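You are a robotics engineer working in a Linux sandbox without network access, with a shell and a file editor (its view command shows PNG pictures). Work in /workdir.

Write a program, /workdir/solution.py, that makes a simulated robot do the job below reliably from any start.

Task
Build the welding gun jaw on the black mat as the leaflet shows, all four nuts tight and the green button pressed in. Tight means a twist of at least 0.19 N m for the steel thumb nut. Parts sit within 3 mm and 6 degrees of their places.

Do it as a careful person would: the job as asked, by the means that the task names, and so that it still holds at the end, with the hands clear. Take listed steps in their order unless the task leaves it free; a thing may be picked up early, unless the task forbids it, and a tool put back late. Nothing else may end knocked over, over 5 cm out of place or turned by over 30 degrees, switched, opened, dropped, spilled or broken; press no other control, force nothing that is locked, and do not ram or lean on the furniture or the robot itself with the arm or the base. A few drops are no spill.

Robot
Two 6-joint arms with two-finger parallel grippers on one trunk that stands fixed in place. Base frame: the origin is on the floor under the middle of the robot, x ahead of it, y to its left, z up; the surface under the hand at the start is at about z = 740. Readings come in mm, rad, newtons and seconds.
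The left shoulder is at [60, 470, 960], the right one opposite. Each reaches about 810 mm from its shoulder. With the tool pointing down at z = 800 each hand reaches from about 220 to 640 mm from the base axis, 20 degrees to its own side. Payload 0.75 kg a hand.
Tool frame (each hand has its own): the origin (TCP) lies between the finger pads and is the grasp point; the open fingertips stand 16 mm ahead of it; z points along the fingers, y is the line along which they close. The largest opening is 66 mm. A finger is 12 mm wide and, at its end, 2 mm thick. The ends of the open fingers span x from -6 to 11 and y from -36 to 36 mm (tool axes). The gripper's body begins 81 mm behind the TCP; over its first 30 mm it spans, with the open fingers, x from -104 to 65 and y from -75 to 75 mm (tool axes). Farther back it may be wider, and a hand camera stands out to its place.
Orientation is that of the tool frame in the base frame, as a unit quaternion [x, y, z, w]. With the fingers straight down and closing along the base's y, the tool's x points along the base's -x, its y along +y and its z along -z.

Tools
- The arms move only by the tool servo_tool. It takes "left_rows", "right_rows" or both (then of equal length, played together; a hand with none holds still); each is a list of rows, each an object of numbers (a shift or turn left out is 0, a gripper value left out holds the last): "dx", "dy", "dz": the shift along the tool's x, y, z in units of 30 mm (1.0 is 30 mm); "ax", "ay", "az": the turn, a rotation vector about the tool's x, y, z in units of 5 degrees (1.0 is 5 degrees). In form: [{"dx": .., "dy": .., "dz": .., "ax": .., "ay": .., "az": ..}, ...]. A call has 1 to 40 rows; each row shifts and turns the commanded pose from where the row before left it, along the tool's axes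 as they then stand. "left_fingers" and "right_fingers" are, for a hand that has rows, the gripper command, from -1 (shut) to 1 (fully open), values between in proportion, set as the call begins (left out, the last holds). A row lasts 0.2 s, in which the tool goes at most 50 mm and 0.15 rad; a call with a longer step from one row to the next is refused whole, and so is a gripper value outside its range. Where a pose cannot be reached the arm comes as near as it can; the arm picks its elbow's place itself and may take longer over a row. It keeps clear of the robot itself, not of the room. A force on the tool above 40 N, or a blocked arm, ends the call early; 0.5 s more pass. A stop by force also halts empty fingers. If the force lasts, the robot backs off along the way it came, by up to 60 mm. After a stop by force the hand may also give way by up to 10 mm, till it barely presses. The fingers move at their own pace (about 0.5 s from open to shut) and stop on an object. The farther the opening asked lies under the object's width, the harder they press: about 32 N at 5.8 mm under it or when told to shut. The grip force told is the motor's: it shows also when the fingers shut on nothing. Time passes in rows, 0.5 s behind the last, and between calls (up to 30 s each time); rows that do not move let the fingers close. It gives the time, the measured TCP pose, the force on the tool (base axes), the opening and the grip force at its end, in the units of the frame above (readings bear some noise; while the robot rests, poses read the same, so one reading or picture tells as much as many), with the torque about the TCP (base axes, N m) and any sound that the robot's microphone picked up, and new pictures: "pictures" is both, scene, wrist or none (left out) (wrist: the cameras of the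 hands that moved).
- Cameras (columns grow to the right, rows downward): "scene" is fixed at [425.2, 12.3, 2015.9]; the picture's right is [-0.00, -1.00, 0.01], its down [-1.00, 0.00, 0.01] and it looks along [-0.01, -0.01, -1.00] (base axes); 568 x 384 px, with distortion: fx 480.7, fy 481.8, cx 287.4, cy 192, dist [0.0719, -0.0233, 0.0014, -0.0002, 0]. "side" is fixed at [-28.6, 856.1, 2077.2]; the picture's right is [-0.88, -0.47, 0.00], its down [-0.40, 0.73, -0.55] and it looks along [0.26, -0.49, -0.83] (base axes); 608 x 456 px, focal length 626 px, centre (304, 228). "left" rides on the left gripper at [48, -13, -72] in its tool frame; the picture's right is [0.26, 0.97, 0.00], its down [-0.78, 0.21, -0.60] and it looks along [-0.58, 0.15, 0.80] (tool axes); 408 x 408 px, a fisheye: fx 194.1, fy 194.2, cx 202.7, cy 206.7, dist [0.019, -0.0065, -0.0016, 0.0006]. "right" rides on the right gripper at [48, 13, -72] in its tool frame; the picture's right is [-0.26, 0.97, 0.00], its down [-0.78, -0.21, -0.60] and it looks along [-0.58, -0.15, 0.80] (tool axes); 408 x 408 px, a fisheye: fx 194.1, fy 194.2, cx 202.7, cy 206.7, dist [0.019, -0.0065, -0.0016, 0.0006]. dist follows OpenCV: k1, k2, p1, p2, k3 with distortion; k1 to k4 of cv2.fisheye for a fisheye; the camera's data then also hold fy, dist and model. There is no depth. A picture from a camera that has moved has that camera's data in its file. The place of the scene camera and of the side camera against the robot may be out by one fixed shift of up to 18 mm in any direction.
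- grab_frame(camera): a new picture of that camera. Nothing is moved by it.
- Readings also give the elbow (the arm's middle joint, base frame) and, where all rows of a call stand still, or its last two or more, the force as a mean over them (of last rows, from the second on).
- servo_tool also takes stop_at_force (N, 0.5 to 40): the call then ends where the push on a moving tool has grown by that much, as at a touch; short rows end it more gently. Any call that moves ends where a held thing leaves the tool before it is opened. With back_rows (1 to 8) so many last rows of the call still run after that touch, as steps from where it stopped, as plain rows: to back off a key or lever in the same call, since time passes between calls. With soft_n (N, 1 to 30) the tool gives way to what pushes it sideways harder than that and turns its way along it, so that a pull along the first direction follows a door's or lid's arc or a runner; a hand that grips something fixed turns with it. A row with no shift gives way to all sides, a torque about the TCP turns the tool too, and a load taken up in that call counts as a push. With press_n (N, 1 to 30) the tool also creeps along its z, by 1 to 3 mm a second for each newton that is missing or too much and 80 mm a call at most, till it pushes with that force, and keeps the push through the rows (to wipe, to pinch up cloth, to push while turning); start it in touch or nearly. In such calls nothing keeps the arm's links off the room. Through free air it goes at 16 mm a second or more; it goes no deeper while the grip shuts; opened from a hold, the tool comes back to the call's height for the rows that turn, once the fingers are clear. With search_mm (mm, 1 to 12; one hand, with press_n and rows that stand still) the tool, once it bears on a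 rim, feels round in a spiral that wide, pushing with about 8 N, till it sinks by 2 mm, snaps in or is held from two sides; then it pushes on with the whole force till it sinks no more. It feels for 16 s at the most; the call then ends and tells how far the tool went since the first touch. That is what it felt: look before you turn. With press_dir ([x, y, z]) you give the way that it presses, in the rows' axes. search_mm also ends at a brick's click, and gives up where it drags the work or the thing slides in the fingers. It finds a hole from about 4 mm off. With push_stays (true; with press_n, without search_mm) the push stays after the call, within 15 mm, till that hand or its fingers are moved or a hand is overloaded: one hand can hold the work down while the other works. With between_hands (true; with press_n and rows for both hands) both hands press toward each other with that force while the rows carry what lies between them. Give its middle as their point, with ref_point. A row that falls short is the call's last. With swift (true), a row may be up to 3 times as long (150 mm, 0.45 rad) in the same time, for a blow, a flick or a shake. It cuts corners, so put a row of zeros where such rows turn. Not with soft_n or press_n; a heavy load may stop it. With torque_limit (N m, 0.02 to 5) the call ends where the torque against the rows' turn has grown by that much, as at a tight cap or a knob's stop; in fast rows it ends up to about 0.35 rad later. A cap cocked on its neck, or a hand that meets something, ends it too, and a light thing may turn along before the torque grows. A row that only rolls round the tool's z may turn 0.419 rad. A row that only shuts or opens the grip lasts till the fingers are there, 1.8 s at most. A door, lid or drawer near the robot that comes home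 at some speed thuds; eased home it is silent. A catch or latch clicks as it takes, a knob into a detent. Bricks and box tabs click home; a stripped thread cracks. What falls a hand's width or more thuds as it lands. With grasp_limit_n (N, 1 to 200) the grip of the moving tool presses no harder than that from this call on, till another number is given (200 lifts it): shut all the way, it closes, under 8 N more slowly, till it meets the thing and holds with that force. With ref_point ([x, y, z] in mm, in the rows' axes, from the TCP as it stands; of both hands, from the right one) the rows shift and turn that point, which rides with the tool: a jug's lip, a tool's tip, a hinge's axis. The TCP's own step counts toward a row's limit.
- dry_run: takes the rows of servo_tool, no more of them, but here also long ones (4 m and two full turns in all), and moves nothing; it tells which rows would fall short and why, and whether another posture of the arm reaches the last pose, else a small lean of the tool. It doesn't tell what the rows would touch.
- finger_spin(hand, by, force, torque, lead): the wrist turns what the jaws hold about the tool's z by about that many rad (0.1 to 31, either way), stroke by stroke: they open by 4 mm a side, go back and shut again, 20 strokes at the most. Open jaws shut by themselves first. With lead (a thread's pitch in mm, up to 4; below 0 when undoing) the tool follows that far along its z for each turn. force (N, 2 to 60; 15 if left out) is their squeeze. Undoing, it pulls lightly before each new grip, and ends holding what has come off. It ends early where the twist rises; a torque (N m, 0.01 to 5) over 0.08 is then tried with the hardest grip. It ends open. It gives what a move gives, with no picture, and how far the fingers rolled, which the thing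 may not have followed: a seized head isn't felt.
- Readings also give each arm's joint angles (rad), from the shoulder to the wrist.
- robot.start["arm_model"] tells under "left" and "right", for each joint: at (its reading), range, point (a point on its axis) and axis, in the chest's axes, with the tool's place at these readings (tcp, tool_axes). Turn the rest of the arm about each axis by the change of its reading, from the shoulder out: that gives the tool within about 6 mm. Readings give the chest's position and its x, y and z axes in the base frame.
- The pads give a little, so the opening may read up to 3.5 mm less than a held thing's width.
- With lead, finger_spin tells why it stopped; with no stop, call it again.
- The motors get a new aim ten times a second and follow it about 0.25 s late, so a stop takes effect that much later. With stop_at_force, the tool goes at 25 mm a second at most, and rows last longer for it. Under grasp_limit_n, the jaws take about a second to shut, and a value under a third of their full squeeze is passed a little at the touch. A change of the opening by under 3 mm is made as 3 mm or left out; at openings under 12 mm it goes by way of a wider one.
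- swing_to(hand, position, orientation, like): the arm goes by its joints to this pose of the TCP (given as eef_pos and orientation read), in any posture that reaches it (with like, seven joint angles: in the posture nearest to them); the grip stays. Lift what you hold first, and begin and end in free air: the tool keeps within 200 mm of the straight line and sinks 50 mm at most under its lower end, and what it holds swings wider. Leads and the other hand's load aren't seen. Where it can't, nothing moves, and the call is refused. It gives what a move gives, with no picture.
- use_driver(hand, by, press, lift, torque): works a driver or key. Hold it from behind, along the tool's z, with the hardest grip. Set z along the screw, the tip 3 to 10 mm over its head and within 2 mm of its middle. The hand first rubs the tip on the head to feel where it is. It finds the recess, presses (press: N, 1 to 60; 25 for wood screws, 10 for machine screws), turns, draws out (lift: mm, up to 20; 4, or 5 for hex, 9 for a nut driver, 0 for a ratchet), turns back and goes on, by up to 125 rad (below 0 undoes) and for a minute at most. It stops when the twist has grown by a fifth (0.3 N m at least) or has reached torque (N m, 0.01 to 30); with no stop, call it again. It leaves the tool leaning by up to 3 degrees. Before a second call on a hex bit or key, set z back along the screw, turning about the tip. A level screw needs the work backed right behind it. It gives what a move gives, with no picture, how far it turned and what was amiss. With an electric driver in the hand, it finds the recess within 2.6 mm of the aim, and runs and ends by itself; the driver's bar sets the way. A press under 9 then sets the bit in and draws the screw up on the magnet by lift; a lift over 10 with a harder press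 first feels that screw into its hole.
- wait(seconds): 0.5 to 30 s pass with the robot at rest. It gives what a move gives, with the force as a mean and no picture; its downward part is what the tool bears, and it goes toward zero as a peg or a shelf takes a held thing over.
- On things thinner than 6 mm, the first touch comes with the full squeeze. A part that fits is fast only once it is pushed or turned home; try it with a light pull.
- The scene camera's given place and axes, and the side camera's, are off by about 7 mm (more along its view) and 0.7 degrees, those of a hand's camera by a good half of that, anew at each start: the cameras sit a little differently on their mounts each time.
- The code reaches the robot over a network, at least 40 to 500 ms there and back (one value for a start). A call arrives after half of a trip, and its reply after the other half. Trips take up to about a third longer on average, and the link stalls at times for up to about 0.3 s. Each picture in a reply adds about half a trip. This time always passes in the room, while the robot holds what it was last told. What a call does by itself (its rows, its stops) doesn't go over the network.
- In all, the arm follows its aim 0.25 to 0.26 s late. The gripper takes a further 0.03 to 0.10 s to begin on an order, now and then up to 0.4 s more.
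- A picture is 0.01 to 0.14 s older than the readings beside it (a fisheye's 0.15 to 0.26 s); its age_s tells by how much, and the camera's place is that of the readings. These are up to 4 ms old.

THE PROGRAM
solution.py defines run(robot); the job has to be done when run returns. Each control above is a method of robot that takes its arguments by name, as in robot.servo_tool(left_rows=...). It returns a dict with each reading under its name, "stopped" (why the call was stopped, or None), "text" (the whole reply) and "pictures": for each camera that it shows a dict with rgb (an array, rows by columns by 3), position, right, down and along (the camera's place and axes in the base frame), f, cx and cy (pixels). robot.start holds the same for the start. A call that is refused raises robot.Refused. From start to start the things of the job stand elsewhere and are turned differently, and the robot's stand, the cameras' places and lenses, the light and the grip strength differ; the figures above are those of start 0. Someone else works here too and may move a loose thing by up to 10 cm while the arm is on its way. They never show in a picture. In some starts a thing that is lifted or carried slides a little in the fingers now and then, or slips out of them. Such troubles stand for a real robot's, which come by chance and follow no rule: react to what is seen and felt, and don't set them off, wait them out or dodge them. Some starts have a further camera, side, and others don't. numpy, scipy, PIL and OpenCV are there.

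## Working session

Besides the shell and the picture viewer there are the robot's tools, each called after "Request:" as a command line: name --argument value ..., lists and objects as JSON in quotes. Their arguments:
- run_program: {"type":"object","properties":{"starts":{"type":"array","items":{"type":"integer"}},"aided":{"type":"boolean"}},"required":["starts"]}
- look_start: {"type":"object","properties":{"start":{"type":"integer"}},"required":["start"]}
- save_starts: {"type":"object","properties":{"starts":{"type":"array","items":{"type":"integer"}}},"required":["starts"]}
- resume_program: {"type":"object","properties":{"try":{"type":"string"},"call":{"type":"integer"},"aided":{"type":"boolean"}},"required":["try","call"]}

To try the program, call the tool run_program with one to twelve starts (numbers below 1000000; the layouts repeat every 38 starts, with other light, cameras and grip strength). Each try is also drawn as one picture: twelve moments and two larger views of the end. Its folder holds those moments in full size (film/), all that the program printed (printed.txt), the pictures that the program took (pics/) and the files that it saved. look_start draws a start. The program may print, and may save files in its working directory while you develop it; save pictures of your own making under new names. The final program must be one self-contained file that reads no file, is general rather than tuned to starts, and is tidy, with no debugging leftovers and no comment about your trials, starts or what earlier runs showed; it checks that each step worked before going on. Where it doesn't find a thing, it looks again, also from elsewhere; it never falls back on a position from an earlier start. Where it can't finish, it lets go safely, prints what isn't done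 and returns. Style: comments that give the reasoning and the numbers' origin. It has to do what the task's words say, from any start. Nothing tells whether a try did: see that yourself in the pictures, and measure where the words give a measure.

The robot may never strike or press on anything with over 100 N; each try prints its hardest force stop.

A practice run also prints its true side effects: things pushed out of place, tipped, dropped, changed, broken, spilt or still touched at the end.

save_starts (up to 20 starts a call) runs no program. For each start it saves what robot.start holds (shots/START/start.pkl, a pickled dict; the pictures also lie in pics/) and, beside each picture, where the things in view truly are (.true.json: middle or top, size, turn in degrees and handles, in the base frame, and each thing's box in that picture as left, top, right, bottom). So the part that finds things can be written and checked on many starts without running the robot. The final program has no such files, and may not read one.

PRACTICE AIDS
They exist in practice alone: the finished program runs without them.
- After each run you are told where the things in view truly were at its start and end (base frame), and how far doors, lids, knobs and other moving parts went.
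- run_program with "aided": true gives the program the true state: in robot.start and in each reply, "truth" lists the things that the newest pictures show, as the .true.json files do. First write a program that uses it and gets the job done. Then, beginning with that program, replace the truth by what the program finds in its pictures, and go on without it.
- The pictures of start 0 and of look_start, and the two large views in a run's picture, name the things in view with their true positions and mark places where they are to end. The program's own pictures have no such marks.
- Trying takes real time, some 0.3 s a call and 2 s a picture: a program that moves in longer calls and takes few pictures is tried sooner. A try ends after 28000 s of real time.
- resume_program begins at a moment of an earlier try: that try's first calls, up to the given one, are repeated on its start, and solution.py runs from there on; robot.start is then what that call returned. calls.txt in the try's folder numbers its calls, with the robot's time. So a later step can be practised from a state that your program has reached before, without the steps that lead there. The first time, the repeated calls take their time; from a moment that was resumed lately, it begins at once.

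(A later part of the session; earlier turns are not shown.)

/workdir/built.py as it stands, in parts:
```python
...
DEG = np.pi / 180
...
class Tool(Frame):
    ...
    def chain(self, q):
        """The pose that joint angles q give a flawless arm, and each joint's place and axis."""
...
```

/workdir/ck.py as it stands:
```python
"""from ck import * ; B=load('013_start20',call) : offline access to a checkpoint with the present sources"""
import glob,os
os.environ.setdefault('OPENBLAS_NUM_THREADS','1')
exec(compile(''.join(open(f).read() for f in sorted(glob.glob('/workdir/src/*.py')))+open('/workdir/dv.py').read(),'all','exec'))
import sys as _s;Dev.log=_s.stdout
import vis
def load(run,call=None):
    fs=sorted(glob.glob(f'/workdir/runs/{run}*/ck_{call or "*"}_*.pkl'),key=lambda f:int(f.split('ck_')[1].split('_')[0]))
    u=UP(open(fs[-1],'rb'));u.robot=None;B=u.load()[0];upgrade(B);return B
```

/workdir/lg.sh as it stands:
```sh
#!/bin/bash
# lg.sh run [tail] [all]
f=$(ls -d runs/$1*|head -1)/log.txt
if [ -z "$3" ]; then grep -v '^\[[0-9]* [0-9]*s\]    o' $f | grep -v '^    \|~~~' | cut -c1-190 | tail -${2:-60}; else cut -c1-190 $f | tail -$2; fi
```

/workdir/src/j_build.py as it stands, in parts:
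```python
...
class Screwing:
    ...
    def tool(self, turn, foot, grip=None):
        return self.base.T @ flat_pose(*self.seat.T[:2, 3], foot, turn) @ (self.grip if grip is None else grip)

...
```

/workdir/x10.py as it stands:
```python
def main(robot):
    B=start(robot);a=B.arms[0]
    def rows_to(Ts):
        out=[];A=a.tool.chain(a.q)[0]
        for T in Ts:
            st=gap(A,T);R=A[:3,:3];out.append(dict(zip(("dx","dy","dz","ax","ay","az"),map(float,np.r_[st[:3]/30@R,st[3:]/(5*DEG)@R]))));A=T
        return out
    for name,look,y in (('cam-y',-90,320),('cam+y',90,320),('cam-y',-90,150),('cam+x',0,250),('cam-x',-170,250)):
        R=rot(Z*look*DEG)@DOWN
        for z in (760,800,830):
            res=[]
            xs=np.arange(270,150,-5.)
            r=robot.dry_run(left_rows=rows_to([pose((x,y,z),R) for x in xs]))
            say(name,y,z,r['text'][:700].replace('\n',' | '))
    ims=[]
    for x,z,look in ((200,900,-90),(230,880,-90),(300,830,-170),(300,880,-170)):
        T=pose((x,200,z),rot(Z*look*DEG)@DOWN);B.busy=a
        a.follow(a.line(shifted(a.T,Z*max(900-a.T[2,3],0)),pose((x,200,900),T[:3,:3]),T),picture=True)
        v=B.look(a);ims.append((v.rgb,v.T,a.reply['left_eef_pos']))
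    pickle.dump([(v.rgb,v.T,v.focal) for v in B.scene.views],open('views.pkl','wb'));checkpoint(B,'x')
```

Request:
run_program --starts '[2,8,20,22,30,14]' --aided true

```text
start 2: the program ran to its end; ended at 3059 s after 924 calls; force stops 0; side effects: none; picture: runs/040_start2/film.png
truly, at the start (base frame, mm): brown insulating strip middle [264.0, -267.0, 755.0], turned -116.0 degrees; white insulating sleeve middle [610.0, 284.0, 755.0], turned 117.0 degrees; white thrust washer middle [530.0, 337.0, 769.0], turned -90.0 degrees; brown insulating washer middle [530.0, 187.0, 768.0], turned -90.0 degrees; brown insulating strip middle [317.0, -293.0, 755.0], turned -116.0 degrees; white insulating sleeve middle [488.0, 135.0, 746.0], turned 0.0 degrees; white thrust washer middle [530.0, 262.0, 769.0], turned -90.0 degrees; brown insulating washer middle [475.0, 187.0, 768.0], turned -90.0 degrees; straight copper arm middle [285.0, 26.0, 749.0], turned -85.0 degrees; brass pivot bush middle [415.0, 131.0, 755.0], turned -30.0 degrees; hooked copper arm middle [229.0, 360.0, 749.0], turned -96.0 degrees; small air cylinder middle [414.0, -380.0, 754.0], turned -101.0 degrees; steel link pin middle [611.0, 215.0, 751.0], turned 47.0 degrees; black spacer middle [582.0, 328.0, 749.0], turned 58.0 degrees; blue handle plate middle [535.0, -373.0, 760.0], turned -95.0 degrees; green trigger button middle [563.0, 82.0, 749.0], turned 14.0 degrees
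truly, at the end (base frame, mm): brown insulating strip middle [433.0, 55.0, 778.0], turned 76.0 degrees; brown insulating washer middle [419.0, 9.0, 791.0], turned -136.0 degrees; brown insulating strip middle [432.0, 56.0, 754.0], turned 76.0 degrees; white insulating sleeve middle [420.0, 9.0, 766.0], turned -82.0 degrees; white thrust washer middle [462.0, -27.0, 754.0], turned -179.0 degrees; brown insulating washer middle [442.0, 101.0, 791.0], turned 178.0 degrees; straight copper arm middle [419.0, -24.0, 766.0], turned -104.0 degrees; brass pivot bush middle [462.0, -27.0, 766.0], turned 1.0 degrees; hooked copper arm middle [474.0, -70.0, 766.0], turned -105.0 degrees; small air cylinder middle [526.0, 22.0, 765.0], turned -104.0 degrees; steel link pin middle [511.0, -40.0, 769.0], turned -12.0 degrees; blue handle plate middle [477.0, 29.0, 801.0], turned -104.0 degrees; green trigger button middle [565.0, 51.0, 750.0], turned -167.0 degrees; steel thumb nut middle [462.0, -27.0, 797.0], turned -120.0 degrees; steel thumb nut middle [420.0, 9.0, 802.0], turned 98.0 degrees; steel thumb nut middle [541.0, 82.0, 797.0], turned 74.0 degrees
gave up the right hand was stopped: stopped in row 2 (right hand): the held thing left the tool; the commanded pose is now the measured one; the nut has come off its stud; the right hand was stopped: stopped in row 9 (right hand): the held thing left the tool; the commanded pose is now the measured one
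end 3059 ['green button (step 20)'] [0.32, 0.33, 0.27, 0.33]

start 8: the program ran to its end; ended at 3469 s after 859 calls; force stops 0; side effects: none; picture: runs/040_start8/film.png
truly, at the start (base frame, mm): brown insulating strip middle [262.0, -240.0, 755.0], turned -100.0 degrees; white insulating sleeve middle [345.0, 139.0, 755.0], turned -148.0 degrees; white thrust washer middle [530.0, 387.0, 769.0], turned -90.0 degrees; brown insulating washer middle [530.0, 237.0, 768.0], turned -90.0 degrees; brown insulating strip middle [320.0, -251.0, 755.0], turned -100.0 degrees; white insulating sleeve middle [225.0, 384.0, 773.0], turned -166.0 degrees; white thrust washer middle [530.0, 312.0, 769.0], turned -90.0 degrees; brown insulating washer middle [475.0, 237.0, 768.0], turned -90.0 degrees; straight copper arm middle [292.0, -5.0, 749.0], turned -90.0 degrees; brass pivot bush middle [601.0, 296.0, 755.0], turned 29.0 degrees; hooked copper arm middle [257.0, 348.0, 749.0], turned -90.0 degrees; small air cylinder middle [383.0, -336.0, 754.0], turned -88.0 degrees; steel link pin middle [646.0, 417.0, 751.0], turned -162.0 degrees; black spacer middle [320.0, 173.0, 749.0], turned 72.0 degrees; blue handle plate middle [510.0, -342.0, 760.0], turned -74.0 degrees; green trigger button middle [283.0, 168.0, 749.0], turned 112.0 degrees
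truly, at the end (base frame, mm): brown insulating strip middle [262.0, -240.0, 755.0], turned -100.0 degrees; white insulating sleeve middle [405.0, 119.0, 766.0], turned -148.0 degrees; white thrust washer middle [530.0, 387.0, 769.0], turned -90.0 degrees; brown insulating washer middle [530.0, 237.0, 768.0], turned -90.0 degrees; brown insulating strip middle [320.0, -251.0, 755.0], turned -100.0 degrees; white insulating sleeve middle [225.0, 384.0, 773.0], turned -166.0 degrees; white thrust washer middle [530.0, 312.0, 769.0], turned -90.0 degrees; brown insulating washer middle [475.0, 237.0, 768.0], turned -90.0 degrees; straight copper arm middle [292.0, -5.0, 749.0], turned -90.0 degrees; brass pivot bush middle [455.0, 0.0, 766.0], turned -16.0 degrees; hooked copper arm middle [257.0, 348.0, 749.0], turned -90.0 degrees; small air cylinder middle [383.0, -336.0, 754.0], turned -88.0 degrees; steel link pin middle [646.0, 417.0, 751.0], turned -162.0 degrees; black spacer middle [320.0, 173.0, 749.0], turned 72.0 degrees; blue handle plate middle [510.0, -342.0, 760.0], turned -74.0 degrees; green trigger button middle [283.0, 168.0, 749.0], turned 112.0 degrees
gave up the white sleeve was not found
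end 3469 ['white sleeve (step 3)', 'white washer (step 4)', 'brown strip (step 5)'] [0, 0, 0, 0]

start 20: the program ran to its end; ended at 814 s after 251 calls; force stops 0; side effects: none; picture: runs/040_start20/film.png
truly, at the start (base frame, mm): brown insulating strip middle [226.0, -273.0, 755.0], turned -106.0 degrees; white insulating sleeve middle [279.0, 286.0, 755.0], turned -119.0 degrees; white thrust washer middle [480.0, 387.0, 769.0], turned -90.0 degrees; brown insulating washer middle [480.0, 237.0, 768.0], turned -90.0 degrees; brown insulating strip middle [282.0, -289.0, 755.0], turned -106.0 degrees; white insulating sleeve middle [299.0, 436.0, 755.0], turned -7.0 degrees; white thrust washer middle [480.0, 312.0, 769.0], turned -90.0 degrees; brown insulating washer middle [425.0, 237.0, 768.0], turned -90.0 degrees; straight copper arm middle [258.0, -46.0, 749.0], turned -90.0 degrees; brass pivot bush middle [204.0, 187.0, 755.0], turned -133.0 degrees; hooked copper arm middle [230.0, 307.0, 749.0], turned -90.0 degrees; small air cylinder middle [410.0, -259.0, 754.0], turned -172.0 degrees; steel link pin middle [612.0, 260.0, 751.0], turned 177.0 degrees; black spacer middle [441.0, 443.0, 749.0], turned -78.0 degrees; blue handle plate middle [504.0, -394.0, 760.0], turned -17.0 degrees; green trigger button middle [395.0, 486.0, 749.0], turned 76.0 degrees
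truly, at the end (base frame, mm): brown insulating strip middle [226.0, -273.0, 755.0], turned -106.0 degrees; white insulating sleeve middle [355.0, 120.0, 766.0], turned -158.0 degrees; white thrust washer middle [405.0, -1.0, 780.0], turned 38.0 degrees; brown insulating washer middle [480.0, 237.0, 768.0], turned -90.0 degrees; brown insulating strip middle [354.0, 73.0, 754.0], turned 90.0 degrees; white insulating sleeve middle [355.0, 25.0, 766.0], turned 22.0 degrees; white thrust washer middle [405.0, 0.0, 754.0], turned -120.0 degrees; brown insulating washer middle [425.0, 237.0, 768.0], turned -90.0 degrees; straight copper arm middle [361.0, -7.0, 764.0], turned -90.0 degrees; brass pivot bush middle [405.0, 0.0, 766.0], turned -14.0 degrees; hooked copper arm middle [428.0, -37.0, 764.0], turned -89.0 degrees; small air cylinder middle [410.0, -259.0, 754.0], turned -172.0 degrees; steel link pin middle [612.0, 260.0, 751.0], turned 177.0 degrees; black spacer middle [441.0, 443.0, 749.0], turned -78.0 degrees; blue handle plate middle [504.0, -394.0, 760.0], turned -17.0 degrees; green trigger button middle [395.0, 486.0, 749.0], turned 76.0 degrees
gave up the fingers shut to 0 mm on the brown strip
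end 814 ['brown strip (step 9)', 'air cylinder (step 10)', 'black spacer (step 11)'] [0, 0, 0, 0]

start 22: the program ran to its end; ended at 5576 s after 1419 calls; force stops 0; side effects: none; picture: runs/040_start22/film.png
truly, at the start (base frame, mm): brown insulating strip middle [286.0, -233.0, 755.0], turned -80.0 degrees; white insulating sleeve middle [551.0, 487.0, 755.0], turned 9.0 degrees; white thrust washer middle [530.0, 437.0, 769.0], turned -90.0 degrees; brown insulating washer middle [530.0, 287.0, 768.0], turned -90.0 degrees; brown insulating strip middle [343.0, -224.0, 755.0], turned -80.0 degrees; white insulating sleeve middle [578.0, 417.0, 755.0], turned -69.0 degrees; white thrust washer middle [530.0, 362.0, 769.0], turned -90.0 degrees; brown insulating washer middle [475.0, 287.0, 768.0], turned -90.0 degrees; straight copper arm middle [285.0, 40.0, 749.0], turned -90.0 degrees; brass pivot bush middle [337.0, 172.0, 749.0], turned -91.0 degrees; hooked copper arm middle [263.0, 359.0, 749.0], turned -90.0 degrees; small air cylinder middle [427.0, -303.0, 754.0], turned -87.0 degrees; steel link pin middle [579.0, 212.0, 751.0], turned 0.0 degrees; black spacer middle [609.0, 486.0, 749.0], turned -144.0 degrees; blue handle plate middle [558.0, -302.0, 760.0], turned 11.0 degrees; green trigger button middle [620.0, 379.0, 749.0], turned 151.0 degrees
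truly, at the end (base frame, mm): brown insulating strip middle [412.0, 115.0, 778.0], turned 91.0 degrees; white insulating sleeve middle [412.0, 67.0, 766.0], turned -111.0 degrees; white thrust washer middle [462.0, 43.0, 778.0], turned -165.0 degrees; brown insulating washer middle [412.0, 67.0, 792.0], turned -120.0 degrees; brown insulating strip middle [412.0, 115.0, 754.0], turned -89.0 degrees; white insulating sleeve middle [411.0, 162.0, 766.0], turned -112.0 degrees; white thrust washer middle [462.0, 43.0, 754.0], turned -120.0 degrees; brown insulating washer middle [411.0, 161.0, 792.0], turned -119.0 degrees; straight copper arm middle [421.0, 36.0, 766.0], turned -89.0 degrees; brass pivot bush middle [462.0, 42.0, 766.0], turned 44.0 degrees; hooked copper arm middle [484.0, 4.0, 766.0], turned -91.0 degrees; small air cylinder middle [512.0, 106.0, 765.0], turned -89.0 degrees; steel link pin middle [513.0, 42.0, 769.0], turned -13.0 degrees; black spacer middle [511.0, 167.0, 772.0], turned 129.0 degrees; blue handle plate middle [463.0, 100.0, 801.0], turned -89.0 degrees; green trigger button middle [620.0, 379.0, 749.0], turned 151.0 degrees
gave up the thumb nut has moved
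end 5576 ['thumb nut (step 16)', 'thumb nut (step 17)', 'thumb nut (step 18)'] [0, 0, 0, 0]

start 30: the program ran to its end; ended at 2752 s after 977 calls; force stops 1, the hardest at 40 N; side effects: none; picture: runs/040_start30/film.png
truly, at the start (base frame, mm): brown insulating strip middle [258.0, -408.0, 755.0], turned -86.0 degrees; white insulating sleeve middle [393.0, 368.0, 755.0], turned 25.0 degrees; white thrust washer middle [530.0, 287.0, 769.0], turned -90.0 degrees; brown insulating washer middle [530.0, 137.0, 768.0], turned -90.0 degrees; brown insulating strip middle [316.0, -403.0, 755.0], turned -86.0 degrees; white insulating sleeve middle [349.0, 248.0, 773.0], turned -135.0 degrees; white thrust washer middle [530.0, 212.0, 769.0], turned -90.0 degrees; brown insulating washer middle [475.0, 137.0, 768.0], turned -90.0 degrees; straight copper arm middle [257.0, -122.0, 749.0], turned -84.0 degrees; brass pivot bush middle [584.0, -53.0, 755.0], turned -87.0 degrees; hooked copper arm middle [269.0, 200.0, 749.0], turned -84.0 degrees; small air cylinder middle [402.0, -385.0, 754.0], turned -90.0 degrees; steel link pin middle [357.0, 380.0, 751.0], turned -56.0 degrees; black spacer middle [352.0, 309.0, 767.0], turned -135.0 degrees; blue handle plate middle [559.0, -453.0, 760.0], turned -15.0 degrees; green trigger button middle [585.0, 45.0, 749.0], turned -178.0 degrees
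truly, at the end (base frame, mm): brown insulating strip middle [360.0, -26.0, 778.0], turned 116.0 degrees; white thrust washer middle [436.0, -69.0, 778.0], turned 110.0 degrees; brown insulating washer middle [380.0, -69.0, 791.0], turned -140.0 degrees; brown insulating strip middle [359.0, -25.0, 754.0], turned -64.0 degrees; white insulating sleeve middle [338.0, 17.0, 766.0], turned -87.0 degrees; white thrust washer middle [436.0, -69.0, 754.0], turned -125.0 degrees; brown insulating washer middle [337.0, 17.0, 791.0], turned -96.0 degrees; straight copper arm middle [401.0, -94.0, 766.0], turned -64.0 degrees; brass pivot bush middle [436.0, -69.0, 766.0], turned -21.0 degrees; hooked copper arm middle [472.0, -94.0, 766.0], turned -64.0 degrees; small air cylinder middle [452.0, 9.0, 765.0], turned -64.0 degrees; steel link pin middle [480.0, -48.0, 769.0], turned -97.0 degrees; black spacer middle [425.0, 64.0, 772.0], turned 26.0 degrees; blue handle plate middle [411.0, -16.0, 801.0], turned -64.0 degrees; green trigger button middle [585.0, 45.0, 749.0], turned -178.0 degrees; steel thumb nut middle [435.0, -70.0, 797.0], turned -60.0 degrees
gave up the left hand was stopped: stopped in row 2 (left hand): the held thing left the tool; the commanded pose is now the measured one; the nut has come off its stud; the left hand was stopped: stopped in row 12 (left hand): the force on the tool passed its limit at 40 N (the readings are from after the stop); the commanded pose is now the measured one; the left hand was stopped: stopped in row 6 (left hand): the held thing left the tool; the commanded pose is now the measured one; the left hand was stopped: stopped in row 3 (left hand): the held thing left the tool; the commanded pose is now the measured one; the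 nut does not run down
end 2752 ['green button (step 20)'] [0.27, 0.25, 0.28, 0.32]

start 14: the program ran to its end; ended at 1268 s after 418 calls; force stops 0; side effects: none; picture: runs/040_start14/film.png
truly, at the start (base frame, mm): brown insulating strip middle [326.0, -291.0, 755.0], turned -62.0 degrees; white insulating sleeve middle [267.0, 248.0, 755.0], turned -144.0 degrees; white thrust washer middle [580.0, 437.0, 769.0], turned -90.0 degrees; brown insulating washer middle [580.0, 287.0, 768.0], turned -90.0 degrees; brown insulating strip middle [377.0, -264.0, 755.0], turned -62.0 degrees; white insulating sleeve middle [650.0, 205.0, 755.0], turned 24.0 degrees; white thrust washer middle [580.0, 362.0, 769.0], turned -90.0 degrees; brown insulating washer middle [525.0, 287.0, 768.0], turned -90.0 degrees; straight copper arm middle [343.0, 45.0, 749.0], turned -90.0 degrees; brass pivot bush middle [476.0, 237.0, 756.0], turned 149.0 degrees; hooked copper arm middle [330.0, 357.0, 749.0], turned -90.0 degrees; small air cylinder middle [478.0, -230.0, 754.0], turned 107.0 degrees; steel link pin middle [557.0, 548.0, 751.0], turned -94.0 degrees; black spacer middle [408.0, 519.0, 749.0], turned 2.0 degrees; blue handle plate middle [740.0, -291.0, 760.0], turned -100.0 degrees; green trigger button middle [296.0, 135.0, 749.0], turned -89.0 degrees
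truly, at the end (base frame, mm): brown insulating strip middle [547.0, 223.0, 778.0], turned -120.0 degrees; white thrust washer middle [552.0, 133.0, 780.0], turned 178.0 degrees; brown insulating washer middle [522.0, 360.0, 760.0], turned -7.0 degrees; brown insulating strip middle [547.0, 223.0, 754.0], turned -120.0 degrees; white insulating sleeve middle [571.0, 263.0, 766.0], turned 82.0 degrees; white thrust washer middle [552.0, 135.0, 754.0], turned 45.0 degrees; brown insulating washer middle [529.0, 321.0, 768.0], turned -83.0 degrees; straight copper arm middle [513.0, 150.0, 766.0], turned -120.0 degrees; brass pivot bush middle [552.0, 133.0, 766.0], turned -104.0 degrees; hooked copper arm middle [553.0, 90.0, 763.0], turned -120.0 degrees; small air cylinder middle [627.0, 163.0, 765.0], turned -121.0 degrees; steel link pin middle [595.0, 109.0, 773.0], turned -69.0 degrees; black spacer middle [659.0, 215.0, 772.0], turned -150.0 degrees; blue handle plate middle [724.0, 380.0, 767.0], turned 5.0 degrees; green trigger button middle [296.0, 135.0, 749.0], turned -89.0 degrees; steel thumb nut middle [658.0, 298.0, 749.0], turned 135.0 degrees
gave up the right hand was stopped: stopped in row 9 (right hand): the arm was blocked; the commanded pose is now the measured one; the handle plate does not go on; the left hand was stopped: stopped in row 20 (left hand): the held thing left the tool; the commanded pose is now the measured one; there is no way to move the thumb nut
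end 1268 ['handle plate (step 13)', 'brown washer (step 14)', 'brown washer (step 15)'] [0, 0, 0, 0]
```

```bash
cd /workdir; for s in 2 8 20 22 30 14; do echo "== $s"; grep -h "SEAT\|TROUBLE\|SEARCH\|SLIDE" runs/040_start$s/log.txt | cut -c1-110 | awk '{k=$0; sub(/^\[[^]]*\]/,"",k); if(k==p){n++}else{ if(NR>1) printf "%s%s\n", l, (n>1?" x" n:""); n=1; l=$0}; p=k} END{print l}' | sed 's/  */ /g' | tr '\n' ';' | cut -c1-2600; echo; done
```

```text
== 2
[34 143s] SEARCH thumb nut None;[191 781s] TROUBLE the thumb nut was not found;[194 785s] SEAT 0 brass bush;[206 819s] SEAT 1 white sleeve;[229 884s] SEAT 2 white sleeve;[243 932s] SEAT 3 white washer;[256 970s] SEAT 4 brown strip;[275 1028s] SEAT 5 straight arm;[295 1084s] SEAT 6 hooked arm;[323 1164s] SEAT 7 white washer;[337 1206s] SEAT 8 brown strip;[352 1252s] SEAT 9 air cylinder;[364 1294s] SEAT 10 black spacer;[368 1309s] SEARCH black spacer [582.52 328.4 755. ];[385 1360s] SEAT 11 link pin;[401 1401s] SEAT 12 handle plate;[417 1447s] SEAT 13 brown washer;[432 1488s] SEAT 14 brown washer;[445 1518s] SEAT 15 thumb nut x2;[506 1733s] SEAT 16 thumb nut x2;[577 1986s] SEAT 17 thumb nut;[611 2104s] TROUBLE the thumb nut does not go on;[632 2167s] SEAT 17 thumb nut;[701 2408s] SEAT 18 thumb nut;[701 2408s] SEARCH thumb nut None;[767 2659s] SEAT 18 thumb nut;[868 2954s] TROUBLE the right hand was stopped: stopped in row 2 (right hand): the held thing left the tool;;[875 2966s] TROUBLE the nut has come off its stud x3;[899 3010s] TROUBLE the right hand was stopped: stopped in row 2 (right hand): the held thing left the tool;;[906 3023s] TROUBLE the nut has come off its stud x2;[918 3047s] TROUBLE the right hand was stopped: stopped in row 9 (right hand): the held thing left the tool;;[918 3047s] TROUBLE the right hand was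 stopped: stopped in row 2 (right hand): the held thing left the tool;;

== 8
[32 147s] SEARCH link pin None;[34 159s] SEARCH white sleeve None;[197 816s] TROUBLE the white sleeve was not found;[200 821s] SEAT 0 brass bush;[215 866s] SEAT 1 white sleeve;[227 900s] SEAT 2 white sleeve;[227 900s] SEARCH white sleeve None;[359 1441s] TROUBLE the white sleeve was not found;[362 1446s] SEARCH white sleeve None;[432 1743s] TROUBLE the white sleeve was not found;[435 1747s] SEARCH white sleeve None;[498 2000s] TROUBLE the white sleeve was not found;[501 2010s] SEARCH white sleeve None;[574 2316s] TROUBLE the white sleeve was not found;[577 2321s] SEARCH white sleeve None;[642 2589s] TROUBLE the white sleeve was not found;[645 2598s] SEARCH white sleeve None;[718 2907s] TROUBLE the white sleeve was not found;[721 2912s] SEARCH white sleeve None;[784 3169s] TROUBLE the white sleeve was not found;[787 3178s] SEARCH white sleeve None;[853 3446s] TROUBLE the white sleeve was not found;

== 20
[30 137s] SEAT 0 brass bush;[33 154s] TROUBLE the brass bush has moved;[48 198s] SEAT 1 white sleeve;[60 237s] SEAT 2 white sleeve;[72 278s] SEAT 3 white washer;[85 316s] SEAT 4 brown strip;[101 371s] SEAT 5 straight arm;[117 423s] SEAT 6 hooked arm;[152 537s] SEAT 7 white washer;[167 584s] SEAT 8 brown strip;[175 612s] TROUBLE the fingers shut to 0 mm on the brown strip;

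== 22
[32 139s] SEARCH white sleeve None;[34 147s] SEAT 0 brass bush;[51 203s] SEAT 1 white sleeve;[63 242s] SEAT 2 white sleeve;[76 281s] SEAT 3 white washer;[90 317s] SEAT 4 brown strip;[118 399s] SEAT 5 straight arm;[132 438s] SEAT 6 hooked arm;[164 536s] SEAT 7 white washer;[177 573s] SEAT 8 brown strip;[200 650s] SEAT 9 air cylinder;[225 724s] SEAT 10 black spacer;[239 765s] SEAT 11 link pin;[253 798s] SEAT 12 handle plate;[284 893s] SEAT 13 brown washer;[297 926s] SEAT 14 brown washer;[310 960s] SEAT 15 thumb nut;[312 969s] SEARCH thumb nut [297.27 199.44 755. ];[319 997s] SEARCH thumb nut [297.74 202.11 755. ];[378 1238s] SEARCH thumb nut [297.74 202.17 755. ];[437 1487s] SEARCH thumb nut [297.72 202.15 755. ];[496 1731s] SEARCH thumb nut [297.59 202.26 755. ];[555 1981s] SEARCH thumb nut [297.68 202.28 755. ];[614 2228s] SEARCH thumb nut [297.73 202.12 755. ];[673 2480s] SEARCH thumb nut [297.78 202.1 755. ];[732 2724s] SEARCH thumb nut [297.72 202.2 755. ];[791 2971s] SEARCH thumb nut [297.69 202.06 755. ];[850 3216s] SEARCH thumb nut [297.68 202.17 755. ];[909 3464s] SEARCH thumb nut [297.77 202.07 755. ];[918 3499s] SEARCH thumb nut [297.36 202.62 755. ];[977 3748s] SEARCH thumb nut [297.77 202.14 755. ];[1036 3992s] SEARCH thumb nut [297.75 202.09 755. ];[1095 4243s] SEARCH thumb nut [297.78 202.01 755. ];[1154 4490s] SEARCH thumb nut [297.72 202.21 755. ];[1213 4732s] SEARCH thumb nut [297.78 202.01 755. ];[1272 4980s] SEARCH thumb nut [297.77 202.18 755. ];[1331 5227s] SEARCH thumb nut [297.77 201.9 755. ];[1390 5474s] SEARCH thumb nut [297.68 202.13 755. ];[1400 5515s] TROUBLE the thumb nut has moved;[1405 5527s] SEARCH thumb nut [298.41 201.4 755. ];[1414 5564s] TROUBLE the thumb nut has moved;

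== 30
[30 128s] SEARCH thumb nut None;[82 322s] SEAT 0 brass bush;[95 373s] SEAT 1 white sleeve;[110 416s] SEAT 2 white sleeve;[123 456s] SEAT 3 white washer;[148 528s] SEAT 4 brown strip;[162 567s] SEAT 5 straight arm;[179 615s] SEAT 6 hooked arm;[220 729s] SEAT 7 white washer;[236 781s] SEAT 8 brown strip;[252 829s] SEAT 9 air cylinder;[264 866s] SEAT 10 black spacer;[280 914s] SEAT 11 link pin;[307 994s] SEAT 12 handle plate;[309 1002s] SEARCH handle plate [ 561.25 -455.38 755. ];[328 1056s] SEAT 13 brown washer;[342 1094s] SEAT 14 brown washer;[357 1144s] SEAT 15 thumb nut x2;[428 1398s] SEAT 16 thumb nut x2;[497 1646s] SEAT 17 thumb nut x2;[565 1914s] SEAT 18 thumb nut x2;[677 2248s] TROUBLE the left hand was stopped: stopped in row 2 (left hand): the held thing left the tool; t;[684 2261s] TROUBLE the nut has come off its stud x2;[708 2299s] TROUBLE the left hand was stopped: stopped in row 12 (left hand): the force on the tool passed i;[718 2318s] TROUBLE the left hand was stopped: stopped in row 6 (left hand): the held thing left the tool; t;[726 2332s] TROUBLE the left hand was stopped: stopped in row 3 (left hand): the held thing left the tool; t;[945 2692s] TROUBLE the nut does not run down;[972 2740s] TROUBLE the nut has come off its stud;[972 2740s] TROUBLE the left hand was stopped: stopped in row 2 (left hand): the held thing left the tool; t;

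== 14
[34 141s] SEARCH white sleeve None;[36 148s] SEAT 0 brass bush;[39 165s] TROUBLE the brass bush has moved;[64 238s] SEAT 1 white sleeve;[76 275s] SEAT 2 white sleeve;[89 311s] SEAT 3 white washer;[104 354s] SEAT 4 brown strip;[133 439s] SEAT 5 straight arm;[135 447s] SEARCH straight arm [338.17 48.66 755. ];[150 491s] TROUBLE the left hand was stopped: stopped in row 7 (left hand): the held thing left the tool; th;[154 496s] SEARCH straight arm [340.15 -24.66 755. ];[173 546s] SEAT 6 hooked arm;[199 624s] SEAT 7 white washer;[211 658s] SEAT 8 brown strip;[237 735s] SEAT 9 air cylinder;[266 823s] SEAT 10 black spacer;[278 859s] SEAT 11 link pin;[294 914s] TROUBLE the link pin does not sit right;[310 948s] SEAT 12 handle plate;[318 972s] TROUBLE the right hand was stopped: stopped in row 9 (right hand): the arm was blocked; the comma;[369 1134s] TROUBLE the handle plate does not go on;[372 1142s] TROUBLE the left hand was stopped: stopped in row 20 (left hand): the held thing left the tool; ;[376 1147s] SEARCH handle plate [587.59 435.07 755. ];[385 1178s] TROUBLE there is no way to move the thumb nut x5;[413 1255s] TROUBLE the right hand was stopped: stopped in row 9 (right hand): the arm was blocked; the comm;
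```

```bash
cd /workdir && for s in 2 8 20 22 30 14; do grep -h "DONE" runs/040_start$s/log.txt | sed 's/\[.*cpu/cpu/'; ls -l --time-style=full-iso runs/040_start$s/log.txt | cut -c30-70; ls -l --time-style=full-iso -tr runs/040_start$s/ | sed -n '2p;$p' | cut -c24-; done; ./lg.sh 040_start20 200 all | tail -75 | cut -c1-150
```

```text
cpu 251.636521862
5 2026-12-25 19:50:05.523699858 +0000 run
t  1361672 1970-01-01 00:00:00.000000000 +0000 film.png
t     4096 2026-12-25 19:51:12.623702310 +0000 film
cpu 263.388140099
3 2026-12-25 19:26:18.043647685 +0000 run
t  1253797 1970-01-01 00:00:00.000000000 +0000 film.png
t     4096 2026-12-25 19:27:45.327650875 +0000 film
cpu 84.68885070500001
6 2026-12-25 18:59:46.062174905 +0000 run
t  1384233 1970-01-01 00:00:00.000000000 +0000 film.png
t     4096 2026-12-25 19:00:13.456028402 +0000 film
cpu 763.634246075
64 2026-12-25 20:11:10.351229211 +0000 ru
t  1240524 1970-01-01 00:00:00.000000000 +0000 film.png
t     4096 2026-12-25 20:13:14.471750623 +0000 film
cpu 151.00899735299998
7 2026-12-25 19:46:05.349025527 +0000 run
t  1294447 1970-01-01 00:00:00.000000000 +0000 film.png
t     4096 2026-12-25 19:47:01.511693133 +0000 film
cpu 137.85639705900002
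9 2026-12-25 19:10:56.361426332 +0000 run
t  1374065 1970-01-01 00:00:00.000000000 +0000 film.png
t     4096 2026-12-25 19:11:24.067615011 +0000 film
[161 566s]    o99 l 0.75 s1.2 n3 F[-0.85  0.01 -3.07] w46.5 z811 cpu0.0
[161 566s]   plan left g4 cost 1.16  -> GOAL [408.  -1. 778.] tilt 8 q6 -155 open 64 rise 0.4  cpu0.0
[162 573s]    o100 l 0.84 s1.4 n5 F[-5.24  6.51  0.61] w46.5 z833 cpu0.1
[162 573s]      gate 38.0 h 77.4 miss [-1.87 -0.88 -0.83  0.2   0.35]
[163 575s]    o101 l 0.84 s1.5 n6 F[ 1.47 -1.77  1.85] w46.5 z821 cpu0.0
[163 575s]      gate 38.0 h 65.3 miss [-1.   -0.61 -0.37 -0.3   0.29]
[164 577s]    o102 l 0.79 s1.4 n4 F[-0.21  0.69  1.61] w46.5 z795 cpu0.1
[164 577s]      gate 38.0 h 39.0 miss [ 0.01 -0.84 -0.59 -0.09 -0.28]
[165 580s]    o103 l 0.77 s1.3 n6 F[0.1  0.19 3.38] w46.5 z787 cpu0.1
[165 580s]      gate 38.0 h 31.2 miss [ 0.17  0.51 -0.03  0.43  0.52]
[167 584s]    o104 l 0.79 s1.6 n6 F[-0.32  0.54 -2.9 ] w63.6 z811 cpu0.0
[167 584s]   RESULT [-0.4   0.6  -0.03] z 34.1 tilt 6.6 base [357.58 119.87] -90.4
[167 584s]     TRUE white thrust washer [120.6  48.3  37.3] yaw 38.0 tilt 6 foot/top [31.7 43.7]
[167 584s]     TRUE white thrust washer [119.6  48.3  11.3] yaw -120.0 tilt 0 foot/top [ 8.7 14.7]
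[167 584s] SEAT 8 brown strip
[170 598s]    o105 r 0.96 s0.8 n3 F[1.08 0.77 1.98] w65.8 z857 cpu0.0
[171 602s]    o106 r 0.95 s1.0 n3 F[-3.03 -2.94 -0.56] w65.8 z856 cpu0.0
[171 602s]   plan right g0 cost 1.39 tilt 8 q6 -17 open 46 rise 0.0  -> GOAL [357.  72. 782.] tilt 7 q6 149 open 46 rise 0.0  cpu0.1
[172 607s]    o107 r 0.98 s0.6 n3 F[-2.36 -3.36  0.05] w45.8 z831 cpu0.0
[173 609s]    o108 r 0.89 s1.2 n4 F[0.7 1.2 2.5] w45.8 z791 cpu0.0
[175 612s]   TROUBLE the fingers shut to 0 mm on the brown strip
[179 619s]    o109 r 0.93 s1.1 n4 F[-0.55 -0.79 -3.16] w54.0 z853 cpu0.1
[180 622s]    o110 r 0.97 s0.4 n3 F[3.14 2.69 0.05] w65.9 z876 cpu0.0
[181 626s]    o111 r 0.95 s0.7 n3 F[-2.86 -2.86  0.64] w65.9 z875 cpu0.0
[181 626s]   plan right g0 cost 1.39 tilt 8 q6 -17 open 46 rise 0.0  -> GOAL [357.  72. 782.] tilt 7 q6 149 open 46 rise 0.0  cpu0.0
[182 631s]    o112 r 0.95 s0.8 n3 F[-1.33 -2.35  1.03] w46.1 z850 cpu0.0
[183 634s]    o113 r 0.91 s1.8 n3 F[1.3 1.4 1.3] w46.1 z798 cpu0.0
[185 637s]   TROUBLE the fingers shut to 0 mm on the brown strip
[189 644s]    o114 r 0.94 s1.5 n4 F[-0.82 -0.75 -3.5 ] w54.5 z856 cpu0.1
[190 647s]    o115 r 0.97 s0.8 n3 F[ 3.29  3.12 -0.12] w65.9 z881 cpu0.0
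[191 652s]    o116 r 0.94 s0.8 n3 F[-2.98 -2.86  0.26] w65.9 z879 cpu0.1
[191 652s]   plan right g0 cost 1.39 tilt 8 q6 -17 open 46 rise 0.0  -> GOAL [357.  72. 782.] tilt 7 q6 149 open 46 rise 0.0  cpu0.1
[192 656s]    o117 r 0.99 s1.0 n3 F[-1.1  -1.56  1.06] w46.1 z852 cpu0.0
[193 659s]    o118 r 0.91 s2.2 n3 F[0.5 1.9 2.5] w46.1 z805 cpu0.0
[195 663s]   TROUBLE the fingers shut to 0 mm on the brown strip
[199 670s]    o119 r 0.93 s1.0 n3 F[-0.23 -1.21 -3.37] w53.6 z875 cpu0.0
[200 672s]    o120 r 0.97 s0.4 n3 F[ 3.51  2.95 -0.36] w65.7 z887 cpu0.0
[201 676s]    o121 r 0.94 s0.8 n3 F[-2.88 -3.03  0.23] w65.7 z885 cpu0.1
[201 676s]   plan right g0 cost 1.39 tilt 8 q6 -17 open 46 rise 0.0  -> GOAL [357.  72. 782.] tilt 7 q6 149 open 46 rise 0.0  cpu0.0
[202 681s]    o122 r 0.98 s0.7 n3 F[-0.29 -0.46  1.57] w45.6 z862 cpu0.0
[203 684s]    o123 r 0.92 s1.2 n3 F[0.2 1.6 2.8] w45.6 z811 cpu0.0
[205 689s]   TROUBLE the fingers shut to 0 mm on the brown strip
[209 696s]    o124 r 0.92 s0.6 n3 F[-0.54 -0.76 -3.49] w54.2 z888 cpu0.0
[210 699s]    o125 r 0.96 s0.5 n3 F[3.06 2.53 0.1 ] w65.9 z890 cpu0.0
[211 703s]    o126 r 0.93 s0.7 n3 F[-2.73 -2.87  0.36] w65.9 z890 cpu0.0
[211 703s]   plan right g0 cost 1.39 tilt 8 q6 -17 open 46 rise 0.0  -> GOAL [357.  72. 782.] tilt 7 q6 149 open 46 rise 0.0  cpu0.1
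[212 708s]    o127 r 0.99 s0.6 n3 F[0.21 0.28 1.66] w46.1 z868 cpu0.0
[213 711s]    o128 r 0.89 s0.7 n3 F[0.6 1.  2.1] w46.1 z818 cpu0.0
[215 715s]   TROUBLE the fingers shut to 0 mm on the brown strip
[219 723s]    o129 r 0.93 s0.8 n3 F[-0.65 -0.44 -3.43] w53.5 z908 cpu0.0
[220 726s]    o130 r 0.98 s0.8 n3 F[2.21 1.65 1.08] w65.5 z899 cpu0.0
[221 730s]    o131 r 0.96 s0.8 n3 F[-0.64 -0.65  1.41] w65.5 z898 cpu0.1
[221 730s]   plan right g0 cost 1.39 tilt 8 q6 -17 open 46 rise 0.0  -> GOAL [357.  72. 782.] tilt 7 q6 149 open 46 rise 0.0  cpu0.1
[222 735s]    o132 r 0.99 s0.5 n2 F[0.67 0.66 2.35] w45.5 z874 cpu0.0
[223 738s]    o133 r 0.88 s1.1 n3 F[1.3 0.9 3.8] w45.5 z818 cpu0.0
[225 742s]   TROUBLE the fingers shut to 0 mm on the brown strip
[229 750s]    o134 r 0.93 s0.6 n3 F[ 0.01 -0.59 -3.11] w53.8 z909 cpu0.0
[230 753s]    o135 r 0.97 s0.5 n3 F[1.15 1.2  2.05] w65.8 z899 cpu0.0
[231 757s]    o136 r 0.93 s0.6 n3 F[-1.59 -1.35  1.11] w65.8 z896 cpu0.1
[231 757s]   plan right g0 cost 1.39 tilt 8 q6 -17 open 46 rise 0.0  -> GOAL [357.  72. 782.] tilt 7 q6 149 open 46 rise 0.0  cpu0.1
[232 762s]    o137 r 0.99 s0.6 n2 F[0.88 0.74 2.47] w45.8 z876 cpu0.0
[233 766s]    o138 r 0.90 s0.6 n3 F[1.  1.3 2.1] w45.8 z824 cpu0.0
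[235 770s]   TROUBLE the fingers shut to 0 mm on the brown strip
[239 778s]    o139 r 0.92 s0.7 n3 F[-0.64 -0.41 -3.18] w54.2 z916 cpu0.0
[240 781s]    o140 r 0.97 s0.5 n3 F[0.52 0.78 2.69] w65.9 z906 cpu0.0
[241 785s]    o141 r 0.94 s0.4 n3 F[0.17 0.05 1.5 ] w65.9 z901 cpu0.0
[241 785s]   plan right g0 cost 1.39 tilt 8 q6 -17 open 46 rise 0.0  -> GOAL [357.  72. 782.] tilt 7 q6 149 open 46 rise 0.0  cpu0.0
[242 790s]    o142 r 0.99 s0.3 n2 F[0.68 1.07 2.39] w46.1 z879 cpu0.0
[243 794s]    o143 r 0.90 s0.5 n3 F[1.1 1.1 2.2] w46.1 z826 cpu0.0
[245 799s]   TROUBLE the fingers shut to 0 mm on the brown strip
[246 800s]   TROUBLE the fingers shut to 0 mm on the brown strip
[246 800s] GAVE UP the fingers shut to 0 mm on the brown strip
[246 800s] CHECKPOINT fail
[249 806s]    o144 r 0.94 s0.4 n3 F[-0.4  -0.25 -3.03] w54.0 z923 cpu0.0
[251 814s] DONE ['brown strip (step 9)', 'air cylinder (step 10)', 'black spacer (step 11)', 'link pin (step 12)', 'handle plate (step 13)', 'brown wa
```

```bash
cd /workdir && cat mo.py; cat > t40.py <<'E'
from ck import *
M=pickle.load(open('runs/040_start20/moves.pkl','rb'))
B=load('040_start20',167)
a=B.arms[1]
for m in M:
    if 169<=m['call']<=186:
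        print(m['call'],m['side'],'want',(m['path'][-1]/DEG).round(1),'got-want',((m['q']-m['path'][-1])/DEG).round(1),'xyz',a.tool.chain(m['path'][-1])[0][:3,3].round(),a.tool.chain(m['q'])[0][:3,3].round())
E
python3 t40.py; python3 mo.py 040_start20 "107 108" "0 816 0 816" 1
```

```text
import sys,cv2,vis,glob
# mo.py run "3 4 5" [x0 x1 y0 y1] [cols]
run=glob.glob('runs/'+sys.argv[1]+'*')[0];c=list(map(int,sys.argv[3].split())) if len(sys.argv)>3 else [200,620,100,520]
ims=[]
for k in sys.argv[2].split():
    im=cv2.imread(f'{run}/o{int(k):03d}.jpg')[c[2]:c[3],c[0]:c[1],::-1].copy();cv2.putText(im,k,(4,16),0,.6,(255,255,0),2);ims.append(im)
vis.save('a',vis.mont(ims,int(sys.argv[4]) if len(sys.argv)>4 else 4))
170 right want [ 35.7  -2.8 137.4   0.   45.6 -48.4] got-want [-0.2 -0.2 -0.3  0.1  0.4 -0.6] xyz [ 269. -320.  852.] [ 271. -320.  854.]
171 right want [ 41.3   0.6 133.1  -0.1  46.4  27.2] got-want [ 0.  -0.  -0.4  0.2  0.1 -0.1] xyz [ 270. -286.  852.] [ 271. -284.  854.]
172 right want [ 53.    7.3 131.   -3.6  49.  -17.6] got-want [ 0.2  0.1 -0.1 -0.1 -0.   0.4] xyz [ 231. -259.  828.] [ 231. -258.  828.]
173 right want [ 53.   18.2 132.8  -4.7  36.4 -16.3] got-want [ 0.1 -4.3 -0.1  0.4  4.1 -0.3] xyz [ 231. -260.  766.] [ 230. -259.  788.]
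174 right want [ 53.   18.4 132.8  -4.8  36.3 -16.3] got-want [ 0.  -4.4  0.   0.5  4.1 -0.4] xyz [ 231. -260.  765.] [ 230. -260.  788.]
179 right want [ 52.9   6.8 131.3  -3.7  49.4 -17.6] got-want [ 0.1 -2.9 -1.7 -0.   4.8 -0.1] xyz [ 230. -261.  830.] [ 231. -260.  851.]
180 right want [ 35.6  -2.9 137.4  -0.   45.6 -48.5] got-want [ 0.3 -3.1 -1.7 -0.3  5.1  0.6] xyz [ 270. -320.  852.] [ 269. -319.  873.]
181 right want [ 41.2   0.6 133.2  -0.1  46.5  27.2] got-want [ 0.1 -2.7 -1.7 -0.1  4.6  0.1] xyz [ 270. -287.  852.] [ 270. -286.  872.]
182 right want [ 53.    7.5 131.   -3.6  49.1 -17.7] got-want [-0.  -3.1 -1.  -0.   3.8  0. ] xyz [ 231. -259.  827.] [ 231. -259.  847.]
183 right want [ 52.9  18.2 132.8  -4.8  36.4 -16.4] got-want [ 0.1 -5.9  0.7  0.5  5.1 -0.5] xyz [ 231. -260.  766.] [ 228. -264.  794.]
184 right want [ 53.   18.5 132.7  -4.8  36.2 -16.3] got-want [-0.2 -5.8  0.6  0.5  5.1 -0.7] xyz [ 231. -260.  765.] [ 229. -264.  793.]
```

```bash
cd /workdir && grep -l dry_run *.py; grep -h -r "fall short\|falls short\|would" runs/*/printed.txt runs/*/log.txt 2>/dev/null | cut -c1-400 | sed 's/[0-9]\+/N/g' | sort | uniq -c | sort -rn | head -8; cat x7.py 2>/dev/null | head -40
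```

```text
built.py
dv.py
solution.py
x10.py
      2 [N Ns] cam-y N N left hand would fall short: row N, N, N, N, N, N, N, N, N, N, N, N, N, N, N (row N: the arm would meet the robot's body; short by N.N mm and N.N rad; no clear posture reaches the last pose from here)
      2 DRY left hand would fall short: row N, N (row N: the arm is stretched; short by N.N mm and N.N rad; no clear posture reaches the last pose from here; it does with the tool turned by [-N.N, -N.N, -N.N] rad about the base axes)
      1 [N Ns] cam-y N N left hand would fall short: row N, N, N, N, N, N, N, N, N, N, N, N, N, N, N, N, N, N (row N: the arm would meet the robot's body; short by N.N mm and N.N rad; no clear posture reaches the last pose from here)
      1 [N Ns] cam-y N N left hand would fall short: row N, N, N, N, N, N, N, N, N, N, N, N, N, N, N, N (row N: the arm would meet the robot's body; short by N.N mm and N.N rad; no clear posture reaches the last pose from here)
      1 [N Ns] cam-y N N left hand would fall short: row N, N, N, N, N, N, N, N, N, N, N, N, N (row N: the arm would meet the robot's body; short by N.N mm and N.N rad; no clear posture reaches the last pose from here)
      1 [N Ns] cam-y N N left hand would fall short: row N, N, N, N, N, N, N, N, N, N, N, N (row N: the arm would meet the robot's body; short by N.N mm and N.N rad; no clear posture reaches the last pose from here; it does with the tool turned by [N.N, N.N, N.N] rad about the base axes)
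      1 [N Ns] cam-x N N left hand would fall short: row N, N, N, N, N, N, N, N, N, N, N (row N: the arm would meet the robot's body; short by N.N mm and N.N rad; no clear posture reaches the last pose from here)
      1 [N Ns] cam-x N N left hand would fall short: row N, N, N, N, N, N, N, N, N, N (row N: the arm would meet the robot's body; short by N.N mm and N.N rad; no clear posture reaches the last pose from here)
def nut_truth(B,arm,tag=''):
    for t in arm.reply.get('truth') or []:
        if isinstance(t,dict) and 'nut' in t['name'] and t['centre'][2]>780: say('    TRUE',tag,apply(inverse(B.base.T),t['centre']).round(1),t['centre'],'yaw',t['yaw'],'tilt',t['tilt'])
    r=arm.reply;say('      tool',apply(inverse(B.base.T),arm.T[:3,3]).round(2),'q6',round(arm.q[5]/DEG),'F',arm.force,'M',r[arm.side+'_wrist_torque'],'w',arm.width,r[arm.side+'_grip_force'],'base',B.base.T[:2,3],round(heading(B.base.T)/DEG,1))
class Screwing:
    PITCH=1.25
    def __init__(self,builder,seat,thing):
        self.builder,self.seat,self.thing,self.base=builder,seat,thing,builder.base
    def tool(self,grip,turn,foot):
        return self.base.T@flat_pose(*self.seat.T[:2,3],foot,turn)@grip
    def choose(self,leans):
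        turns=np.arange(0,-720,-7.5)*DEG;ground=Ground([t for t in self.builder.scene.things if t is not self.thing]);best=None
        for arm in self.builder.arms:
            for lean in leans:
                grip=pose(Z*10,rot(Y*lean*DEG)@DOWN)@pose((-PAD_X*min(1,.4+abs(lean)/30),0,6-TIP_Z))
                Ts=np.array([[self.tool(grip,t,f) for t in turns[:48]] for f in (self.seat.T[2,3],STUD_TOP)])
                ok=(arm.tool.slack(Ts)>2*DEG).all(0)
                ok=np.array([o and ground.wants(arm,T,(24,36))[1].max()<0.5 for o,T in zip(ok,Ts[0])])
                run=0
                for k,o in enumerate(np.r_[ok,ok]):
                    run=run+1 if o else 0
                    if run>1 and (best is None or run*(1-abs(lean)/100)>best[0]): best=(run*(1-abs(lean)/100),arm,grip,turns[k-run+1:k+1],lean)
        return best
    def look(self,arm):
        self.base.loosen(Builder.JOSTLED);self.thing.loosen(spread((.1,.1,.7),(.3,.3,0)))
        v=self.builder.look(arm,self.thing);sh=self.builder.track(self.thing,[v]);self.builder.scene.drop_views()
        say(f'   nut {sh:.2f}',self.thing.local[:3,3],'tilt',round(np.arccos(min(1,self.thing.local[2,2]))/DEG,1))
    def run(self,leans,n,limit=0.25):
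        _,arm,grip,turns,lean=self.choose(leans);say('stroke',arm.side,lean,(turns[0]-turns[-1])/DEG)
        B=self.builder
        B.travel(arm,self.tool(grip,turns[-1],60),opening=36,picture=True);self.look(arm)
        arm.follow(arm.line(self.tool(grip,turns[-1],self.thing.local[2,3])),12)
        for k in range(n):
            foot=self.thing.local[2,3]
            arm.follow([arm.tool.readings_for(self.tool(grip,t,foot)) for t in turns[::-1]],opening=36,pause=3,picture=True,free=False)
            self.look(arm);nut_truth(B,arm,'back');say('   miss',d6(gap(self.tool(grip,turns[0],foot),arm.T)))
            press=3 if foot>57 else 0.5
            r=arm.follow([arm.tool.readings_for(self.tool(grip,t,foot-press*min(1,i/3)+(t-turns[0])/2/np.pi*self.PITCH)) for i,t in enumerate(turns)],opening=0,pause=4,free=False,torque_limit=limit)
            self.thing.local=shifted(self.thing.local,Z*(turns[-1]-turns[0])/2/np.pi*self.PITCH)
            nut_truth(B,arm,'fwd')
```

```bash
cd /workdir && ./lg.sh 040_start2/ 2000 all | awk -F'[][ ]' '$2>=844 && $2<=880' | cut -c1-170
```

```text
cut: runs/040_start2/calls.txt/log.txt: Not a directory
```

```bash
cd /workdir && sed -i 's|^f=.*|f=$( [ -d runs/$1 ] \&\& echo runs/$1 \|\| ls -d runs/$1*\|head -1)/log.txt|' lg.sh && sed -i "s|run=glob.glob('runs/'+sys.argv\[1\]+'\*')\[0\]|run=(glob.glob('runs/'+sys.argv[1])+glob.glob('runs/'+sys.argv[1]+'*'))[0]|" mo.py && sed -i "s|glob.glob(f'/workdir/runs/{run}\*/ck_|glob.glob(f'/workdir/runs/{run}/ck_|" ck.py && ./lg.sh 040_start2 2000 all | awk -F'[][ ]' '$2>=848 && $2<=876' | cut -c1-170; grep -A12 "DRY\|dry_run" x10.py | head -40
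```

```text
[849 2919s]    o497 r 0.90 s1.1 n7 F[-5.27 -6.6  -0.64] w35.5 z855 cpu0.1
[849 2919s]     TRUE {'top': (-93, 0, [781.0, 821.0])}
[850 2921s]    o498 r 0.88 s1.2 n7 F[0.58 1.13 1.64] w35.5 z816 cpu0.1
[850 2921s]     TRUE {'top': (-93, 0, [781.0, 821.0])}
[850 2921s]    foot 52.0 miss [-0.3  0.2  0.5] base [404.9  68.8] -92.9
[851 2925s]    REPLY servo_tool stopped in row 11 (right hand): the torque grew by the amount asked; the commanded pose is now the measured one stopped in row 11 (right h
[851 2925s]    made 45 M0.00 F[3.7 3.7 4.7] w23.3 33.3
[853 2929s]    o499 r 0.90 s0.8 n7 F[ 5.18  6.74 -2.1 ] w36.3 z815 cpu0.1
[853 2929s]     TRUE {'top': (-93, 0, [781.0, 821.0])}
[853 2929s]    foot 52.1 miss [ 0.8  0.4 -1.1] base [404.7  68.6] -93.0
[862 2941s]    made 105 M0.31 F[-0.8  0.9  2.6] w23.3 33.2
[863 2945s]    o500 r 0.89 s1.0 n7 F[ 2.9   3.94 -2.1 ] w36.3 z815 cpu0.1
[863 2945s]     TRUE {'top': (-93, 0, [781.0, 821.0])}
[863 2945s]    foot 52.0 miss [ 0.2 -1.9 -0.7] base [404.7  68.5] -93.0
[868 2954s]    REPLY servo_tool stopped in row 2 (right hand): the held thing left the tool; the commanded pose is now the measured one stopped in row 2 (right hand): the
[868 2954s]   TROUBLE the right hand was stopped: stopped in row 2 (right hand): the held thing left the tool; the commanded pose is now the measured one
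[872 2959s]    o501 r 0.96 s0.4 n2 F[-0.35 -0.09 -2.98] w8.1 z844 cpu0.1
[872 2959s]   stroke right lean 1 arc 322 cpu0.3
[873 2963s]    o502 r False F[-0.61 -0.47 -2.17] w35.9 z857 cpu0.1
[873 2963s]    track thumb nut 0.00
[873 2963s]     TRUE {'top': (-99, 0, [781.0, 821.0])}
[874 2965s]    o503 r False F[ 0.27 -0.57 14.71] w35.5 z827 cpu0.1
[874 2965s]    track thumb nut 0.00
[874 2965s]     TRUE {'top': (-99, 0, [781.0, 821.0])}
[875 2966s]    o504 r False F[ 0.2  -1.17 17.74] w35.5 z827 cpu0.2
[875 2966s]    track thumb nut 0.00
[875 2966s]     TRUE {'top': (-99, 0, [781.0, 821.0])}
[875 2966s]   TROUBLE the nut has come off its stud
            r=robot.dry_run(left_rows=rows_to([pose((x,y,z),R) for x in xs]))
            say(name,y,z,r['text'][:700].replace('\n',' | '))
    ims=[]
    for x,z,look in ((200,900,-90),(230,880,-90),(300,830,-170),(300,880,-170)):
        T=pose((x,200,z),rot(Z*look*DEG)@DOWN);B.busy=a
        a.follow(a.line(shifted(a.T,Z*max(900-a.T[2,3],0)),pose((x,200,900),T[:3,:3]),T),picture=True)
        v=B.look(a);ims.append((v.rgb,v.T,a.reply['left_eef_pos']))
    pickle.dump([(v.rgb,v.T,v.focal) for v in B.scene.views],open('views.pkl','wb'));checkpoint(B,'x')
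```

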